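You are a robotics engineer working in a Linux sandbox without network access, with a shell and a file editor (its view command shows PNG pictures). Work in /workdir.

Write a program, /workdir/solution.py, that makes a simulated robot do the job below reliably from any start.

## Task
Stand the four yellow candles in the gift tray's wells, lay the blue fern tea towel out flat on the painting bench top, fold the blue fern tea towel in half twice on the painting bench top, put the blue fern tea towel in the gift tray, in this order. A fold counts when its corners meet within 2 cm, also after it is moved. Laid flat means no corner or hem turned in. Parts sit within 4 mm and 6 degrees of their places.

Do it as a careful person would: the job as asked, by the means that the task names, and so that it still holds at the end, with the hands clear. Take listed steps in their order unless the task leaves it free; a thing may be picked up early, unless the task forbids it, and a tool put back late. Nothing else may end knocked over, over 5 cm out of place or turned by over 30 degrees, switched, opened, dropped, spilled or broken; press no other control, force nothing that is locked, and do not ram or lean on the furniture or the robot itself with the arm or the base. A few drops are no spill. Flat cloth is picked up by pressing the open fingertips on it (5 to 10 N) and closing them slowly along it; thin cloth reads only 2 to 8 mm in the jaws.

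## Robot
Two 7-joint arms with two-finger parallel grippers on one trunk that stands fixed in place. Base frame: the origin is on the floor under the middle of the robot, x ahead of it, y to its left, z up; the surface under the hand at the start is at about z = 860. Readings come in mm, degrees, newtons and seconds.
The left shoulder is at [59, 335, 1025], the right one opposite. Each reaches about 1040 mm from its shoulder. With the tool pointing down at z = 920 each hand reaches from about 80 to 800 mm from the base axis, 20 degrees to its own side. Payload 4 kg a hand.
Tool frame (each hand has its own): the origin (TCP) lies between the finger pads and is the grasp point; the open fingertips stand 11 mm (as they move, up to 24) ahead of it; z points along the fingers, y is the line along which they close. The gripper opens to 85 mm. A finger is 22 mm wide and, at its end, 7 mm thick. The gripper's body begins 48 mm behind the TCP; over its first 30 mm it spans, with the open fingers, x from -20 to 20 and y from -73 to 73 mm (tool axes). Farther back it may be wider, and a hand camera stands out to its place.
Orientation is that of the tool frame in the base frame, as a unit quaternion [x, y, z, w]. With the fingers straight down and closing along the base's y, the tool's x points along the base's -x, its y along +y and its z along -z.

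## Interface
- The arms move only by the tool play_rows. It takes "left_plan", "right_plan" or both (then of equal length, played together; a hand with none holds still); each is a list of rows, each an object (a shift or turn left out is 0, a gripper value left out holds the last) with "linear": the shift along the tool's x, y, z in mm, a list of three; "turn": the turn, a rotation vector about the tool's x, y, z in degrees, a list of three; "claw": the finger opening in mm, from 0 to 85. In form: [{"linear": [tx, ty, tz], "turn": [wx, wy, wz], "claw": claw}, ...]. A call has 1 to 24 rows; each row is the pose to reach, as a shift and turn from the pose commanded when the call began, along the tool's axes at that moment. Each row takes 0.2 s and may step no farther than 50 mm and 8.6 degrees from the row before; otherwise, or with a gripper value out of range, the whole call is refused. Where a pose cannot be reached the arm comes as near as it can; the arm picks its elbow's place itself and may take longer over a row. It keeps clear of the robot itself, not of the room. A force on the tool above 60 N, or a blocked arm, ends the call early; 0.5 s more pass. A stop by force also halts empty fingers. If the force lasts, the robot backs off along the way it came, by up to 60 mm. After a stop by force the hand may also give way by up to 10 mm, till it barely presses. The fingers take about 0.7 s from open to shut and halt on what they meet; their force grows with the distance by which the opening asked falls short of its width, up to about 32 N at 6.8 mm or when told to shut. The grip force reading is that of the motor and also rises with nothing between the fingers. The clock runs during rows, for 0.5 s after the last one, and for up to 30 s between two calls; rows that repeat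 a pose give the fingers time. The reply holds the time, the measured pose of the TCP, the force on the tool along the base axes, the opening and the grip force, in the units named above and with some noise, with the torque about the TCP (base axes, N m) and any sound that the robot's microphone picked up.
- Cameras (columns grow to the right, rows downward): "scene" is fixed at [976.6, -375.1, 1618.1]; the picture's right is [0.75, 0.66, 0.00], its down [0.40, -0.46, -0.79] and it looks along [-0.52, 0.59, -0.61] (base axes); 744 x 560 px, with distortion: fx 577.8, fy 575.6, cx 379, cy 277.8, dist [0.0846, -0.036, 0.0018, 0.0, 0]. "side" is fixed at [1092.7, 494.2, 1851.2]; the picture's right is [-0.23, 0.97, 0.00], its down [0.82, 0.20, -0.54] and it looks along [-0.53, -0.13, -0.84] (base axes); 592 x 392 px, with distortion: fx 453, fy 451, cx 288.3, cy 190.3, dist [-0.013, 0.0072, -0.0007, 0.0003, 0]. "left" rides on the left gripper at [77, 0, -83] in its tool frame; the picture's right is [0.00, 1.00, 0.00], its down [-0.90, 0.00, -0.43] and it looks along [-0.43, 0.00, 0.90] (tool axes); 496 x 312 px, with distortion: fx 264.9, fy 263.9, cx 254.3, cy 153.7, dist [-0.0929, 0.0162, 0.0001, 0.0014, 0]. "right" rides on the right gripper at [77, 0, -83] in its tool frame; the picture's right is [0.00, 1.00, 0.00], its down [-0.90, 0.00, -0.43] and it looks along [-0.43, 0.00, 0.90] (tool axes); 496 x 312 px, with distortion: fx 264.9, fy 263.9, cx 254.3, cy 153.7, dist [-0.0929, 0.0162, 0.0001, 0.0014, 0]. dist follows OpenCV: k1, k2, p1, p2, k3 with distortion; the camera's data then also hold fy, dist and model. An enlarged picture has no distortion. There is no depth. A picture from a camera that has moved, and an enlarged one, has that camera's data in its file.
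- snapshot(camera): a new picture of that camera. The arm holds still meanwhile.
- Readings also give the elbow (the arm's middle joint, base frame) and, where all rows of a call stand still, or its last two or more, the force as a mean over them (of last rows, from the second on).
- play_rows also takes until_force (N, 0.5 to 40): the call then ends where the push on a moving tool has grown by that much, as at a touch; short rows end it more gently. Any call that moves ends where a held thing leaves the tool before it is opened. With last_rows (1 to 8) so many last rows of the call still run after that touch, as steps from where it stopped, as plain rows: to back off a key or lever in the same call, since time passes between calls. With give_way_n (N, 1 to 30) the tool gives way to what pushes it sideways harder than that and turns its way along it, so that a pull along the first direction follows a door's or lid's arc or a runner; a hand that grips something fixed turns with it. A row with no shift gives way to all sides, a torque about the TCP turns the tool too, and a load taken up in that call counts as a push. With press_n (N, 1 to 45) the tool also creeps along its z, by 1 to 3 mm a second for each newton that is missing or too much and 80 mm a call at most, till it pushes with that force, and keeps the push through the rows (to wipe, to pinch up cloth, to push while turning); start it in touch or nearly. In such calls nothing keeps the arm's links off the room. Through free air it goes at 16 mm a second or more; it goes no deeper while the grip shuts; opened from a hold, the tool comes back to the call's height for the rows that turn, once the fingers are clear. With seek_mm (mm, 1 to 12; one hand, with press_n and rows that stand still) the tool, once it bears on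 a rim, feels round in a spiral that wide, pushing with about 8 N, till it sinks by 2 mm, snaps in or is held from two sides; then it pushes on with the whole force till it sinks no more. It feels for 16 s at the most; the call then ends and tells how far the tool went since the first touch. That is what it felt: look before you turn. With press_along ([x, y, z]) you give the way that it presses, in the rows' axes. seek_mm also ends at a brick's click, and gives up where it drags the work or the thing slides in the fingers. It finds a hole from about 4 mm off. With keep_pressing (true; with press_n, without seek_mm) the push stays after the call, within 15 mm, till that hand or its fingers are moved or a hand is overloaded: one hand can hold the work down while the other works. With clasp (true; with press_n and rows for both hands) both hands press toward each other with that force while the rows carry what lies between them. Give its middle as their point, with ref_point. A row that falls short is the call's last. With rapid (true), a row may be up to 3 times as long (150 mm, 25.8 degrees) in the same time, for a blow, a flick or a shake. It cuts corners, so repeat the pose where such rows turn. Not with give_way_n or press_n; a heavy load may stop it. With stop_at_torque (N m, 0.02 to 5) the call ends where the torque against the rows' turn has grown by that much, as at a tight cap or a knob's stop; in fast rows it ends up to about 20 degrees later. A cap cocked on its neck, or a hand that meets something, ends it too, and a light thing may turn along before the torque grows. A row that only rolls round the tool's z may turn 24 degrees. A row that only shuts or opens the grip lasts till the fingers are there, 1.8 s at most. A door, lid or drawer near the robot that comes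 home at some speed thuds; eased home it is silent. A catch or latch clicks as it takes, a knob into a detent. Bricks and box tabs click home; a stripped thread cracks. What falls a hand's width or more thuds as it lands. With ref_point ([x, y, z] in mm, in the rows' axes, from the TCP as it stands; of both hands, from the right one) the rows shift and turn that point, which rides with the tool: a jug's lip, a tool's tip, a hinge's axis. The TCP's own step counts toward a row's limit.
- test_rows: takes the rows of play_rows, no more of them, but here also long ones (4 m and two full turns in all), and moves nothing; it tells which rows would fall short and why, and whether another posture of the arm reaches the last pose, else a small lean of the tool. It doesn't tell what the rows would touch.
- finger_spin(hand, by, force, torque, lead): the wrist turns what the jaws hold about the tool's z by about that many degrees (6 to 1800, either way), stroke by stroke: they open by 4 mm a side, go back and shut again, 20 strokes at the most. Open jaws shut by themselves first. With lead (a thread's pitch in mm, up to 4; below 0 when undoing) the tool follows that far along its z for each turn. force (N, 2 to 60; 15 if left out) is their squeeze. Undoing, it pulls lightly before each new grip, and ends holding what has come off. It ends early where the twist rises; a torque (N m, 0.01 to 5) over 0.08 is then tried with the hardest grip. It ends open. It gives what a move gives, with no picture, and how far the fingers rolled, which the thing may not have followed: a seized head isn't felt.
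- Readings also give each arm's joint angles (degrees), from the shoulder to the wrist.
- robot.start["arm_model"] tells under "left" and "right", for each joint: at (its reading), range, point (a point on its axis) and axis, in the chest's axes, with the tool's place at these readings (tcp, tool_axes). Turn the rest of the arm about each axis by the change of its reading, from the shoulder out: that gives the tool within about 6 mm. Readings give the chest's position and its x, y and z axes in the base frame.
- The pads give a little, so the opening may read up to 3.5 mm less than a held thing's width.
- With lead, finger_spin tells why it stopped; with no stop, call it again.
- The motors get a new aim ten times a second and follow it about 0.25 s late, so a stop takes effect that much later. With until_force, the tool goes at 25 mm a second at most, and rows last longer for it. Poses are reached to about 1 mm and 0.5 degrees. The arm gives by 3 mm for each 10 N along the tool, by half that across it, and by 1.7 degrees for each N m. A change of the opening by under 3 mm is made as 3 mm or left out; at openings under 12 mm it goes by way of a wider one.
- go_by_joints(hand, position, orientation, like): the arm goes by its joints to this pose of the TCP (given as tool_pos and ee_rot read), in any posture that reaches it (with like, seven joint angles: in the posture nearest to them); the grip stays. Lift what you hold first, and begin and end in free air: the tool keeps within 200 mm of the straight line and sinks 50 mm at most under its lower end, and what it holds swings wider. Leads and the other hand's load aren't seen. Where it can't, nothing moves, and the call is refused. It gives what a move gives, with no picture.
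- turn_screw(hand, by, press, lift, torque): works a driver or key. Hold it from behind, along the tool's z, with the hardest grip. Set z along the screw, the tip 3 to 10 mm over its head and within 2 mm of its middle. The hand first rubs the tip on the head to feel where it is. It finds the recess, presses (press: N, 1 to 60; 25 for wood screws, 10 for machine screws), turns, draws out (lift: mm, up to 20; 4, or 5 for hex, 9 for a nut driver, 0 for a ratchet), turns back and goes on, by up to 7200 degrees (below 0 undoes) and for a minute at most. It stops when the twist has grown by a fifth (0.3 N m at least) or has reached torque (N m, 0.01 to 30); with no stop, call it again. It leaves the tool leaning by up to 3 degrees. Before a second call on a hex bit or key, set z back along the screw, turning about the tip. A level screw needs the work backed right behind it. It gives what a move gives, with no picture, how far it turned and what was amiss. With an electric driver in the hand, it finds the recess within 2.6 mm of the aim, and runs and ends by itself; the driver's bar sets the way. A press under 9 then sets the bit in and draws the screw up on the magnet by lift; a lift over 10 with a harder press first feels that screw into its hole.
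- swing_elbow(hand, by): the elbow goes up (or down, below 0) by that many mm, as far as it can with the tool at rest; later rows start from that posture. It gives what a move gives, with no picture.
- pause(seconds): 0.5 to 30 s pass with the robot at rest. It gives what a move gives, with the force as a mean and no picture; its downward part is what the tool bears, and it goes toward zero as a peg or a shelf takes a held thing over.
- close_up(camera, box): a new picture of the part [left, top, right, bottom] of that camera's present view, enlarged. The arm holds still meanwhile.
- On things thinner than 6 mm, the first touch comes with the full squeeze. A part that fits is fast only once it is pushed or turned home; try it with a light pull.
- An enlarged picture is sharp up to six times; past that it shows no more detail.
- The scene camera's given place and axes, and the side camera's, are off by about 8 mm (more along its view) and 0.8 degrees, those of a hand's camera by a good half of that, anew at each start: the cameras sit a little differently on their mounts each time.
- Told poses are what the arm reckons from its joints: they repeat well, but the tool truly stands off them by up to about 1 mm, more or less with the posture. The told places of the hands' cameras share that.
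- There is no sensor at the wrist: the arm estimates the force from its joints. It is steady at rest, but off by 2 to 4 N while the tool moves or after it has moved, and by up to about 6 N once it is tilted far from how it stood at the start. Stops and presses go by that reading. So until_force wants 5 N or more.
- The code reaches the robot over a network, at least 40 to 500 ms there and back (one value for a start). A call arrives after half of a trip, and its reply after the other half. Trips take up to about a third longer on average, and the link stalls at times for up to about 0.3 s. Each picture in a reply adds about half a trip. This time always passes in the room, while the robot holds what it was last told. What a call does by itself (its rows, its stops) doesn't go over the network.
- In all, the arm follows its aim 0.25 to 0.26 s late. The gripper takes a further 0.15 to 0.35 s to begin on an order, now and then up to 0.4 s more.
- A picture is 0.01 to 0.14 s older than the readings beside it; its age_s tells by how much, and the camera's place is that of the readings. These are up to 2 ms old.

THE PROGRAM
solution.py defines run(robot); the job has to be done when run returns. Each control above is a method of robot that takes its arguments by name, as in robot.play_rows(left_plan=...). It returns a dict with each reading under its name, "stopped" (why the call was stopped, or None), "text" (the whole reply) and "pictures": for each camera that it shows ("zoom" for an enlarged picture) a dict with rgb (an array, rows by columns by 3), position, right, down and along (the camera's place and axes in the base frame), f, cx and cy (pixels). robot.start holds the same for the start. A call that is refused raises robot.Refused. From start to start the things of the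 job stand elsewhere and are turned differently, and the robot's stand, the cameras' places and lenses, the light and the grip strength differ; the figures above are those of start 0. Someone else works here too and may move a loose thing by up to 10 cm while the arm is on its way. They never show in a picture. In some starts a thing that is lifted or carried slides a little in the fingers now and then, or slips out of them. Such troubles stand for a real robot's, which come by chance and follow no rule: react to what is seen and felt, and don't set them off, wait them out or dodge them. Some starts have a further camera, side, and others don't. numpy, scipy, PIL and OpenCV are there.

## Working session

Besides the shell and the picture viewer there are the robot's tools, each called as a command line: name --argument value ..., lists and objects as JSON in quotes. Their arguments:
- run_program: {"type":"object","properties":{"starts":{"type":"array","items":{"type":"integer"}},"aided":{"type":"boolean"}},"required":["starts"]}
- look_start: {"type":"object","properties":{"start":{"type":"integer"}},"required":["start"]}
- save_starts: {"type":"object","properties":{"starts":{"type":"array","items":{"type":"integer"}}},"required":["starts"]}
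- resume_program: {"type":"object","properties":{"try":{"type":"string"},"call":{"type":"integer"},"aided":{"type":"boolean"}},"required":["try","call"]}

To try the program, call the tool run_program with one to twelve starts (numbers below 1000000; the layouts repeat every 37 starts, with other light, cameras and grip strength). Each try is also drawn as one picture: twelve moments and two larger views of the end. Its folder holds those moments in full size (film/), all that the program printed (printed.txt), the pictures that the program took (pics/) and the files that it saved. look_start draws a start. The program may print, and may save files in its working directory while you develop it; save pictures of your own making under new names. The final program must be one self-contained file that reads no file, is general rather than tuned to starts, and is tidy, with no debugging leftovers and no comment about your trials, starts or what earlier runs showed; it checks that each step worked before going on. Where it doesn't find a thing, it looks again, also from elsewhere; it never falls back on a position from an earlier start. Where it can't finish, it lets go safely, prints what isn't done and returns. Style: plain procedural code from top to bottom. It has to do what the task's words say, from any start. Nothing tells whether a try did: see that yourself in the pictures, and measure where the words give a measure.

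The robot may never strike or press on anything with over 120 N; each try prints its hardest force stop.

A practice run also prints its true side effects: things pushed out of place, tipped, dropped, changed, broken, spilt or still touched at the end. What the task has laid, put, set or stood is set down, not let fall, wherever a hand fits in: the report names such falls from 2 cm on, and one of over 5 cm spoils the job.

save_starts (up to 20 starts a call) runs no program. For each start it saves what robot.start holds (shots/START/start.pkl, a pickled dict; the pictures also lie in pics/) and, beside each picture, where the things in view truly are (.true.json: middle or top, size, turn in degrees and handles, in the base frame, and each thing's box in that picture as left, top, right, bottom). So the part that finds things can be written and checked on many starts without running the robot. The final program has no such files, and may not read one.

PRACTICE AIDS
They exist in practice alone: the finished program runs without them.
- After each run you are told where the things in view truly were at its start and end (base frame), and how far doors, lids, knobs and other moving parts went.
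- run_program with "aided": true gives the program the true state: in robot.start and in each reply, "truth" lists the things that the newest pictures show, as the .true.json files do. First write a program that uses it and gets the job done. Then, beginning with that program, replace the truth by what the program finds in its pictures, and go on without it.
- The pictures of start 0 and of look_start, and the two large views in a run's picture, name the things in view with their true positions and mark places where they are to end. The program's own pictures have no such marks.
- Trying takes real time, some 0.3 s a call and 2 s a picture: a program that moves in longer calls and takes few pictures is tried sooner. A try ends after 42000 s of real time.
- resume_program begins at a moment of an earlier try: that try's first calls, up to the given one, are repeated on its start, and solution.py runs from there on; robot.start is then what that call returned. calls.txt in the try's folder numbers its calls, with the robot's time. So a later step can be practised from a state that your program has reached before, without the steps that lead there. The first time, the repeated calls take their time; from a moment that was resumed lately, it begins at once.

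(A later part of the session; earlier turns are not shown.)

```bash
cd /workdir; ls; ls src dev | head -150; wc -l src/*.py
```

```text
dev
pics
runs
shots
solution.py
src
start0
view
dev:
build.sh
c1.py
c2.py
c3.py
c4.py
c5.py
c6.py
c7.py
dbg.py
e1.py
e10.py
e11.py
e12.py
e2.py
e3.py
e4.py
e5.py
e6.py
e7.py
e8.py
e9.py
ed.py
errs.json
final074.py
fp.py
fv.py
geo.py
hb.sh
k1.py
k10.py
k11.py
k12.py
k13.py
k14.py
k15.py
k16.py
k17.py
k18.py
k19.py
k2.py
k20.py
k21.py
k22.py
k23.py
k24.py
k25.py
k26.py
k27.py
k28.py
k29.py
k3.py
k4.py
k5.py
k6.py
k7.py
k8.py
k9.py
lg.sh
lib0.py
lk.py
mont.py
off.py
packets.pkl
pk.py
pkl.py
pp.py
queue.txt
seq.py
smoke.py
smoke2.py
smoke3.py
sp.py
src074
sum.py
summ.py
summ.txt
summ2.py
v1.py
x1.py
x2.py
x3.py
x4.py
x5.py
x6.py
x7.py
x8.py
x9.py
xb.sh
xlib.py
y1.py
y10.py
y2.py
y3.py
y4.py
y5.py
y6.py
y7.py
y8.py
y9.py
z.py
zl.py
zl2.py
zm.py
zz.py

src:
a_motion.py
b_camera.py
c_see.py
d_candles.py
e_cloth.py
f_towel.py
  282 src/a_motion.py
  171 src/b_camera.py
  168 src/c_see.py
  229 src/d_candles.py
  201 src/e_cloth.py
  726 src/f_towel.py
 1777 total
```

View /workdir/view/a.png

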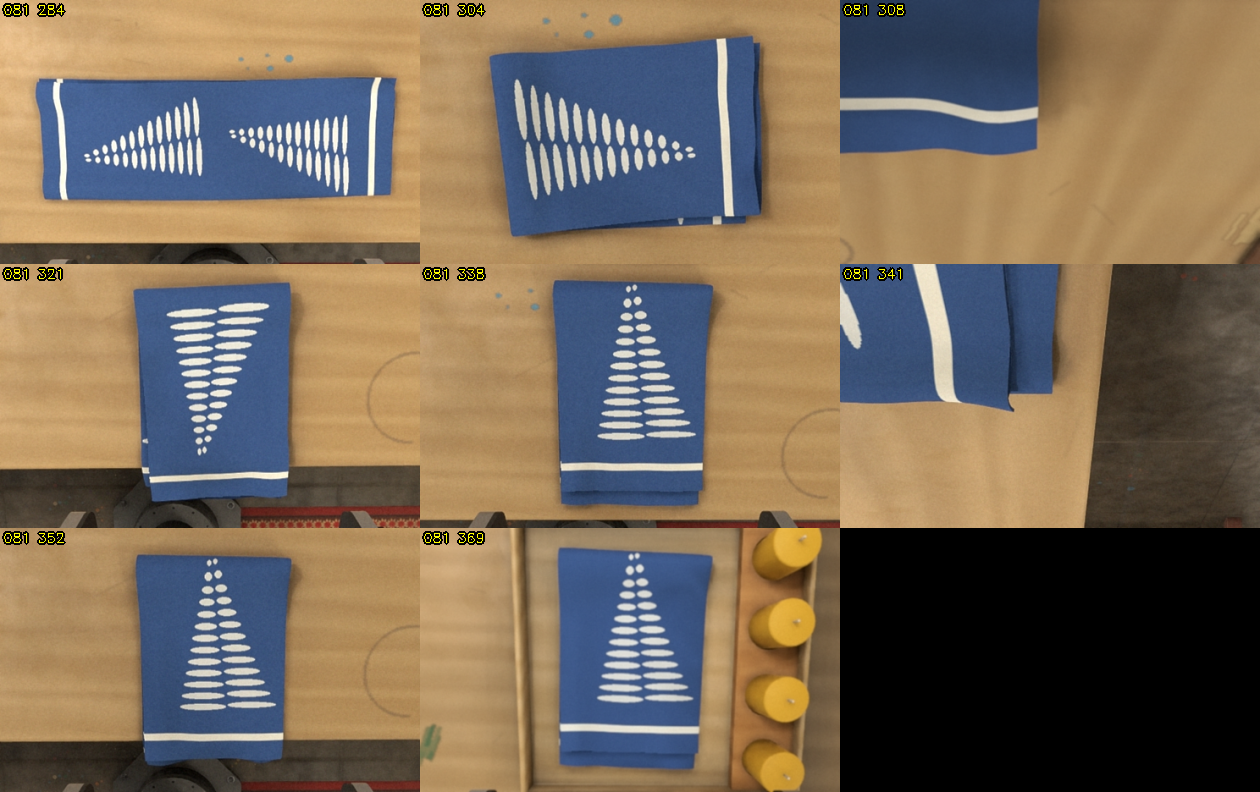

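```bash
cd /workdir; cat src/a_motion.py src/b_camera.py
```

```text
"""Stand four candles in the gift tray's wells; spread the tea towel, fold it twice and put it in the tray.

All is found with the hand cameras. Lengths are in mm and angles in degrees, in the base frame.
"""
from itertools import combinations

import cv2
import numpy as np
from scipy import ndimage
from scipy.optimize import least_squares
from scipy.spatial.transform import Rotation

HANDS = ("left", "right")
SHOULDER = {"left": np.array([60.0, 330.0, 1025.0]), "right": np.array([60.0, -330.0, 1025.0])}
SIDE = {"left": 1.0, "right": -1.0}
UPPER_ARM, FOREARM, WRIST_TO_TIP = 420.8, 314.4, 333.5
TIP = 24.0          # the shut fingertips stand this far ahead of the TCP
REACH = 716.0       # shoulder to wrist, with a margin
EYE = np.array([77.0, 0.0, -83.0])      # the hand camera, in the axes of its tool
FINGER_DEPTH = 119.9     # from the hand camera to the open fingertips' inner corners, along its view
SLACK = np.array([18.0, 18.0, 6.0, 2.5, 2.5, 2.5])      # of a hand camera on its mount, in mm and degrees
UP = np.array([0.0, 0.0, 1.0])

BENCH = 860.0
TRAY_FLOOR, RACK, TRAY_RIM = BENCH + 12.0, BENCH + 24.0, BENCH + 34.0      # the rack is the strip with the wells
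WELL_RADIUS, WELL_PITCH = 19.0, 58.5
CANDLE_RADIUS, CANDLE_LENGTH = 17.5, 60.0

TOWEL_LENGTH, TOWEL_WIDTH = 380.0, 250.0
STRIPE = 20.5       # from a short hem to the middle of its white stripe
STRIPES_APART = 332.0
PLEAT = 32.0        # from the fingertips to the hem that they hold
GATHER = 12.0       # a pinch draws the rest of the cloth this far toward the hem
OVERHANG = 30.0     # of the folded towel over the bench's edge, where it is taken by its faces
INSET = 13.0        # from that edge to the fingers that slide it there
SCOOP = np.array([50.0, 0.0])       # the fingers' lean for that
PATIENCE = 4200.0       # seconds, after which the towel is not spread anew
STEP = 1.25         # of the towel's map

state = {}


class GiveUp(Exception):
    """The job cannot be carried on."""


class Setback(Exception):
    """A step went wrong and has to be begun again."""


def attempt(step, *arguments, **options):
    """Take a step that only tidies up, as far as it goes."""
    try:
        step(*arguments, **options)
    except Setback as setback:
        print("Cut short:", setback)


# ---------------------------------------------------------------- poses and motion
# A pose is (tip, yaw, tilt): the point between the shut fingertips, the heading of the
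# hand's camera side, and the lean of the fingers from straight down as an (x, y) vector.

def unit(v):
    v = np.asarray(v, float)
    return v / max(np.linalg.norm(v), 1e-9)


def heading(v):
    return float(np.degrees(np.arctan2(v[1], v[0])))


def along(angle):
    return np.array([np.cos(np.radians(angle)), np.sin(np.radians(angle))])


def wrap(angle):
    return (angle + 180.0) % 360.0 - 180.0


def at(xy, z):
    return np.array([xy[0], xy[1], z], float)


def azimuth(hand, point):
    """The heading of the point from this hand's shoulder."""
    return heading(np.asarray(point[:2]) - SHOULDER[hand][:2])


def swing(tilt):
    return Rotation.from_rotvec(np.radians([tilt[1], -tilt[0], 0.0])).as_matrix()


def tool_axes(yaw, tilt):
    c, s = along(yaw)
    return swing(tilt) @ np.array([[c, s, 0.0], [s, -c, 0.0], [0.0, 0.0, -1.0]])


def reachable(hand, tip, tilt, nearest=0.0):
    """Whether the arm, elbow up, holds the fingertips there with that lean."""
    lean = np.radians(np.linalg.norm(tilt))
    fingers = at(unit(tilt) * np.sin(lean), -np.cos(lean))
    wrist = tip - WRIST_TO_TIP * fingers - SHOULDER[hand]
    span = np.linalg.norm(wrist)
    if not max(nearest, 110.0) < span < REACH:
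        return False
    bend = np.arccos((FOREARM ** 2 + span ** 2 - UPPER_ARM ** 2) / (2 * FOREARM * span))
    slope = np.arcsin(wrist[2] / span) - bend
    forearm = at(unit(wrist[:2]) * np.cos(slope), np.sin(slope))
    return forearm @ fingers > np.cos(np.radians(111.0))


def within_reach(hand, tip, tilt):
    """The lean, increased away from the shoulder as far as the reach needs it."""
    away = along(azimuth(hand, tip))
    for extra in np.arange(0.0, 90.0, 0.5):
        if reachable(hand, tip, tilt + extra * away):
            return tilt + extra * away
    return tilt


def keep(reply):
    """Note a reply's readings as the newest."""
    if "left_tool_pos" in reply:
        state["reading"] = reply
    return reply


def reading(hand, name):
    return np.array(state["reading"][hand + "_" + name], float)


def tool_frame(hand):
    return reading(hand, "tool_pos"), Rotation.from_quat(reading(hand, "ee_rot")).as_matrix()


def pose_of(hand):
    tcp, axes = tool_frame(hand)
    tip = tcp + TIP * axes[:, 2]
    tilt = unit(axes[:2, 2]) * np.degrees(np.arccos(np.clip(-axes[2, 2], -1.0, 1.0)))
    yaw = heading((swing(tilt).T @ axes)[:2, 0])
    return tip, near_yaw(hand, tip, yaw), tilt


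def near_yaw(hand, tip, yaw):
    """The same heading, counted so that the wrist never rolls through its limit."""
    return azimuth(hand, tip) + wrap(yaw - azimuth(hand, tip))


def row_to(hand, tip, axes, claw):
    """The row of a plan that takes the hand from where it is to this pose."""
    tcp, now = tool_frame(hand)
    row = {"linear": (now.T @ (tip - TIP * axes[:, 2] - tcp)).round(2).tolist(),
           "turn": np.degrees(Rotation.from_matrix(now.T @ axes).as_rotvec()).round(2).tolist()}
    if claw is not None:
        row["claw"] = float(np.clip(claw, 0.0, 85.0))
    return row


def to(tip=None, yaw=None, tilt=None, claw=None):
    """A waypoint; what is left out stays as it is."""
    return tip, yaw, tilt, claw


def move(robot, paths, speed=240.0, within=16.0, idle=None, **options):
    """Move one or both hands through waypoints, in step. Returns whether a touch that was asked for ended it."""
    paths = {hand: path if isinstance(path, list) else [path] for hand, path in paths.items()}
    now = {hand: pose_of(hand) for hand in paths}
    steps = {hand: [] for hand in paths}
    for index in range(max(len(path) for path in paths.values())):
        goals, claws = {}, {}
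        for hand, path in paths.items():
            tip, yaw, tilt, claws[hand] = path[index] if index < len(path) else to()
            tip = now[hand][0] if tip is None else np.asarray(tip, float)
            yaw = now[hand][1] if yaw is None else near_yaw(hand, tip, yaw)
            tilt = now[hand][2] if tilt is None else np.zeros(2) + tilt
            goals[hand] = tip, yaw, within_reach(hand, tip, tilt)
        count = max(1, *(int(np.ceil(np.linalg.norm(goals[h][0] - now[h][0]) / (0.2 * speed))) for h in paths))
        while True:
            legs = {hand: leg(hand, now[hand], goals[hand], count) for hand in paths}
            if all(small_steps(frames) for frames in legs.values()) or count > 80:
                break
            count += 1
        for hand in paths:
            steps[hand] += [(tip, axes, claws[hand]) for tip, axes in legs[hand][1:]]
        now = goals
    total = len(steps[next(iter(paths))])
    size = int(np.ceil(total / np.ceil(total / 24)))
    for first in range(0, total, size):
        plans = {hand + "_plan": [row_to(hand, *step) for step in steps[hand][first:first + size]] for hand in paths}
        try:
            stopped = keep(robot.play_rows(**plans, **options))["stopped"]
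        except robot.Refused as refusal:
            stopped = str(refusal)
        if stopped and "as was asked" in stopped:
            return True
        if stopped:
            raise Setback(stopped)
        for hand in paths:
            if np.linalg.norm(pose_of(hand)[0] - steps[hand][:first + size][-1][0]) > (within if hand != idle else 90.0):
                raise Setback("the %s hand fell short" % hand)
    return False


def leg(hand, start, goal, count):
    """The tool's frames from one pose to another, in so many steps."""
    frames = [(start[0], tool_axes(start[1], start[2]))]
    for k in range(1, count + 1):
        tip, yaw, tilt = (a + (b - a) * k / count for a, b in zip(start, goal))
        frames.append((tip, tool_axes(yaw, within_reach(hand, tip, tilt))))
    return frames


def small_steps(frames):
    """Whether each step fits in one row of a plan."""
    for (tip_a, a), (tip_b, b) in zip(frames, frames[1:]):
        turn = np.degrees(np.arccos(np.clip((np.trace(a.T @ b) - 1) / 2, -1.0, 1.0)))
        if turn > 7.7 or np.linalg.norm(tip_b - TIP * b[:, 2] - tip_a + TIP * a[:, 2]) > 46.0:
            return False
    return True


def unwind_wrists(robot):
    """Bring both wrist rolls to the middle of their range."""
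    turns = {hand: -reading(hand, "joint angles")[6] * SIDE[hand] for hand in HANDS}
    count = int(np.ceil(max(abs(turn) for turn in turns.values()) / 23.0))
    if count:
        keep(robot.play_rows(**{hand + "_plan": [{"turn": [0.0, 0.0, turn * k / count]} for k in range(1, count + 1)]
                                for hand, turn in turns.items()}))


def untwist(robot, hand):
    """Where an arm has twisted itself, take it back to its plain posture, elbow up, well above the bench."""
    joints, (tip, yaw, _) = reading(hand, "joint angles"), pose_of(hand)
    if abs(joints[0]) > 120.0 or abs(joints[2]) > (60.0 if tip[2] > BENCH + 200.0 else 75.0):
        like = [-SIDE[hand] * azimuth(hand, tip), 25.0, 0.0, 70.0, 0.0, 85.0, SIDE[hand] * (azimuth(hand, tip) - yaw)]
        rise(robot, [hand], 205.0)
        try:
            keep(robot.go_by_joints(hand=hand, position=reading(hand, "tool_pos").tolist(),
                                    orientation=reading(hand, "ee_rot").tolist(), like=like))
        except robot.Refused:
            pass
        if tip[2] < BENCH + 200.0:
            move(robot, {hand: to(tip)})


def persist(step, robot):
    """Take a step that only looks round. Where an arm falls short in it, untwist both and begin again."""
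    for _ in range(2):
        try:
            return step(robot)
        except Setback as setback:
            print("Looking round again:", setback)
            for hand in HANDS:
                attempt(untwist, robot, hand)
    return step(robot)


def rise(robot, hands, height):
    """Take the hands straight up to this height over the bench, where they are lower."""
    paths = {hand: to(at(pose_of(hand)[0], BENCH + height)) for hand in hands if pose_of(hand)[0][2] < BENCH + height - 5.0}
    if paths:
        move(robot, paths, within=40.0)


def parked(hand):
    return to([330.0, 680.0 * SIDE[hand], BENCH + 320.0], 40.0 * SIDE[hand], 0.0, 85.0)


def other(hand):
    return HANDS[1 - HANDS.index(hand)]


def grip(robot, hands, opening, **options):
    rows = [{"claw": float(opening)}]
    keep(robot.play_rows(**{hand + "_plan": rows for hand in hands}, **options))


def touch_down(robot, hand, lowest):
    """Lower the hand gently till it, or what it holds, bears on something. Returns the fingertips' height."""
    move(robot, {hand: to(at(pose_of(hand)[0], lowest))}, speed=13.0, until_force=6.5)
    return pose_of(hand)[0][2]


# ---------------------------------------------------------------- the hand cameras

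def lens(picture, error):
    """A picture with its camera's place and axes, corrected by the mounting error (shift, turn)."""
    axes = np.array([picture["right"], picture["down"], picture["along"]], float).T
    return {"rgb": picture["rgb"],
            "origin": np.array(picture["position"], float) + axes @ error[:3],
            "axes": axes @ Rotation.from_rotvec(np.radians(error[3:6])).as_matrix(),
            "matrix": np.array([[picture["f"], 0.0, picture["cx"]],
                                [0.0, picture.get("fy", picture["f"]), picture["cy"]], [0.0, 0.0, 1.0]]),
            "dist": np.array(picture.get("dist", [0.0] * 5), float)}


def project(view, points):
    """The pixels (column, row) at which these points are seen."""
    local = (np.asarray(points, float) - view["origin"]) @ view["axes"]
    depth = np.maximum(local[..., 2], 1e-3)
    x, y = local[..., 0] / depth, local[..., 1] / depth
    k1, k2, p1, p2 = view["dist"][:4]
    r2 = np.minimum(x * x + y * y, 2.5)
    gain = 1.0 + k1 * r2 + k2 * r2 * r2
    bent = np.stack([x * gain + 2 * p1 * x * y + p2 * (r2 + 2 * x * x),
                     y * gain + p1 * (r2 + 2 * y * y) + 2 * p2 * x * y], -1)
    return bent * np.diag(view["matrix"])[:2] + view["matrix"][:2, 2]


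def rays(view, pixels):
    flat = cv2.undistortPoints(np.asarray(pixels, float).reshape(-1, 1, 2), view["matrix"], view["dist"])[:, 0]
    directions = np.column_stack([flat, np.ones(len(flat))]) @ view["axes"].T
    return directions / np.linalg.norm(directions, axis=1, keepdims=True)


def on_plane(view, pixels, z):
    """The points at this height that are seen at these pixels."""
    directions = rays(view, pixels)
    return view["origin"] + directions * ((z - view["origin"][2]) / directions[:, 2:])


def grid(centre, half, z, step):
    """Points on a level plane; the first index runs along x and the second along y."""
    half = np.zeros(2) + half
    x, y = (centre[k] + np.arange(-half[k], half[k] + step / 2, step) for k in (0, 1))
    return np.stack(np.broadcast_arrays(x[:, None], y[None, :], float(z)), -1)


def sample(view, image, points):
    """What the image of this view holds at a grid of points; 0 outside the picture."""
    pixels = np.clip(project(view, points), -9.0, 9999.0).astype(np.float32)
    return cv2.remap(image, pixels[..., 0], pixels[..., 1], cv2.INTER_LINEAR)


def viewpoint(hand, target, distance, yaw=0.0, claw=85.0, aslant=0.0):
    """A waypoint from which the hand's camera sees the target clear of the fingers: from above, or aslant from its own side."""
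    for extra in np.arange(0.0, 60.0, 3.0):
        slant = extra * along(azimuth(hand, target)) - aslant * along(yaw)
        tilt = 17.0 * along(yaw) + slant
        tip = target + distance * swing(slant) @ UP + tool_axes(yaw, tilt) @ (TIP * UP - EYE)
        if reachable(hand, tip, tilt):
            break
    return to(tip, yaw, tilt, claw)


def take_picture(robot, hand):
    picture = keep(robot.snapshot(camera=hand))["pictures"][hand]
    state["lightest"][hand] = np.maximum(state["lightest"][hand], picture["rgb"].max(2))
    return picture


def snapshot(robot, hand):
    return lens(take_picture(robot, hand), state["error"][hand])


def look_at(robot, hand, target, distance, yaw=0.0, claw=85.0):
    """Take the hand's camera over the target, as nearly as the arm can. Returns its view."""
    rise(robot, [hand], 110.0)
    move(robot, {hand: viewpoint(hand, target, distance, yaw, claw)}, within=150.0)
    untwist(robot, hand)
    return snapshot(robot, hand)


def close_up(robot, hand, target, half):
    """An enlarged picture of the square round the target."""
    tcp, axes = tool_frame(hand)
    view = dict(state["lens"][hand], origin=tcp + axes @ EYE, axes=axes @ state["lens"][hand]["axes"])
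    rows, columns = view["rgb"].shape[:2]
    pixels = project(view, grid(target, half, target[2], 2 * np.min(half) / 4)).reshape(-1, 2)
    low, high = pixels.min(0), pixels.max(0)
    size = np.array([columns, rows]) * np.clip(np.max((high - low) / [columns, rows]), 1 / 6, 0.95)
    low = np.clip((low + high - size) / 2, 0.0, [columns, rows] - size)
    reply = keep(robot.close_up(camera=hand, box=np.concatenate([low, low + size]).astype(int).tolist()))
    return lens(reply["pictures"]["zoom"], state["error"][hand])


def learn_lenses(robot):
    """Keep each hand camera's data in the axes of its tool."""
    state["error"] = {hand: np.zeros(6) for hand in HANDS}
    state["lens"], state["lightest"], state["finger row"] = {}, {}, {}
    for hand in HANDS:
        view = lens(robot.start["pictures"][hand], state["error"][hand])
        state["lens"][hand] = dict(view, axes=tool_frame(hand)[1].T @ view["axes"])
        state["lightest"][hand] = view["rgb"].max(2)


def matches(first, second, points):
    """Pixels of the same small marks in two views, found on the plane of these points."""
    images, seen = [], np.ones(points.shape[:2], np.uint8)
    for view in (first, second):
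        grey = np.log(view["rgb"][..., 0].astype(np.float32) + 30.0)
        free = np.ones(grey.shape, np.uint8)
        free[int(0.6 * len(free)):] = 0
        seen &= sample(view, free, points)
        detail = sample(view, grey, points)
        detail = cv2.GaussianBlur(detail, (0, 0), 1.2) - cv2.GaussianBlur(detail, (0, 0), 8.0)
        images.append((128.0 + 120.0 * np.tanh(3.0 * detail)).astype(np.uint8))
    distinct = cv2.cornerMinEigenVal(images[0], 9) > 2e-4
    marks = cv2.goodFeaturesToTrack(images[0], 200, 0.001, 9, mask=cv2.erode(seen, np.ones((21, 21))) & distinct, blockSize=9)
    pairs = []
    if marks is not None:
        there = cv2.calcOpticalFlowPyrLK(*images, marks, None, winSize=(17, 17), maxLevel=2)[0]
        back = cv2.calcOpticalFlowPyrLK(*images[::-1], there, None, winSize=(17, 17), maxLevel=2)[0]
        for a, b, c in zip(marks[:, 0], there[:, 0], back[:, 0]):
            if np.linalg.norm(c - a) < 0.3 and np.linalg.norm(b - a) < 30.0:
                patches = [cv2.getRectSubPix(image, (17, 17), p.tolist()) for image, p in zip(images, (a, b))]
                if cv2.matchTemplate(*patches, cv2.TM_CCOEFF_NORMED)[0, 0] > 0.85:
                    pairs.append([[a[1], a[0], 0.0], [b[1], b[0], 0.0]])
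    places = points[0, 0] + np.reshape(pairs, (-1, 2, 3)) * (points[1, 0, 0] - points[0, 0, 0])
    return project(first, places[:, 0]), project(second, places[:, 1])


def fingers_in(view, lightest):
    """How far forward of its told place the camera sits, and the row from which the fingers hide the view.

    The open fingers are what has stayed dark in all of this camera's pictures."""
    rows, columns = lightest.shape
    corner = np.array([columns // 7, rows * 5 // 9])
    light = cv2.resize(lightest[corner[1]:rows * 5 // 6, corner[0]:-corner[0]].astype(np.float32), None, fx=4, fy=4)
    dark = cv2.morphologyEx((light < np.percentile(light, [4, 70]) @ [0.6, 0.4]).astype(np.uint8), cv2.MORPH_OPEN, disc(8.0))
    blobs = ndimage.label(dark)[0]
    fingers = [corner + np.argwhere(blobs == np.bincount(side[side > 0], minlength=1).argmax())[:, ::-1] / 4.0
               for side in np.array_split(blobs[-1], 2)]
    tips = rays(view, [fingers[0][fingers[0][:, 0].argmax()], fingers[1][fingers[1][:, 0].argmin()]]) @ view["axes"]
    forward = FINGER_DEPTH - 85.0 / max(np.diff(tips[:, 0] / tips[:, 2])[0], 0.1)
    return forward * (abs(forward) < 14.0), max(min(finger[:, 1].min() for finger in fingers), 0.6 * rows)


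def mounting_error(pictures, expected, level, pair_up):
    """The error of a hand camera's mounting that brings the marks of all pictures together on a level plane."""
    error = expected
    for scale in (6.0, 0.7):
        views = [lens(picture, error) for picture in pictures]
        pairs = [(i, j, *pair_up(views[i], views[j])) for i, j in combinations(range(len(views)), 2)]

        def misses(guess):
            views = [lens(picture, guess) for picture in pictures]
            gaps = [(on_plane(views[i], a, level) - on_plane(views[j], b, level))[:, :2].ravel() * 330.0 / (330.0 - guess[2])
                    for i, j, a, b in pairs if len(a)]
            return np.concatenate(gaps + [np.tile((guess - expected) / [40.0, 40.0, 10.0, 5.0, 5.0, 5.0], 10)])

        error = least_squares(misses, error, bounds=(expected - SLACK, expected + SLACK), loss="cauchy", f_scale=scale).x
    return error


def calibrate(robot, hand, target, pair_up, shifts=()):
    """Look at the target with the hand turned both ways, and from beside it, to learn how its camera sits."""
    pictures = []
    for yaw, shift in [(65.0, 0.0), *((0.0, shift) for shift in shifts), (-65.0, 0.0)]:
        move(robot, {hand: viewpoint(hand, target + [0.0, shift, 0.0], 330.0, yaw + azimuth(hand, target) / 2)}, within=150.0)
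        pictures.append(take_picture(robot, hand))
    forward, state["finger row"][hand] = fingers_in(state["lens"][hand], state["lightest"][hand])
    state["error"][hand] = mounting_error(pictures, np.array([0.0, 0.0, forward, 0.0, 0.0, 0.0]), target[2], pair_up)
```

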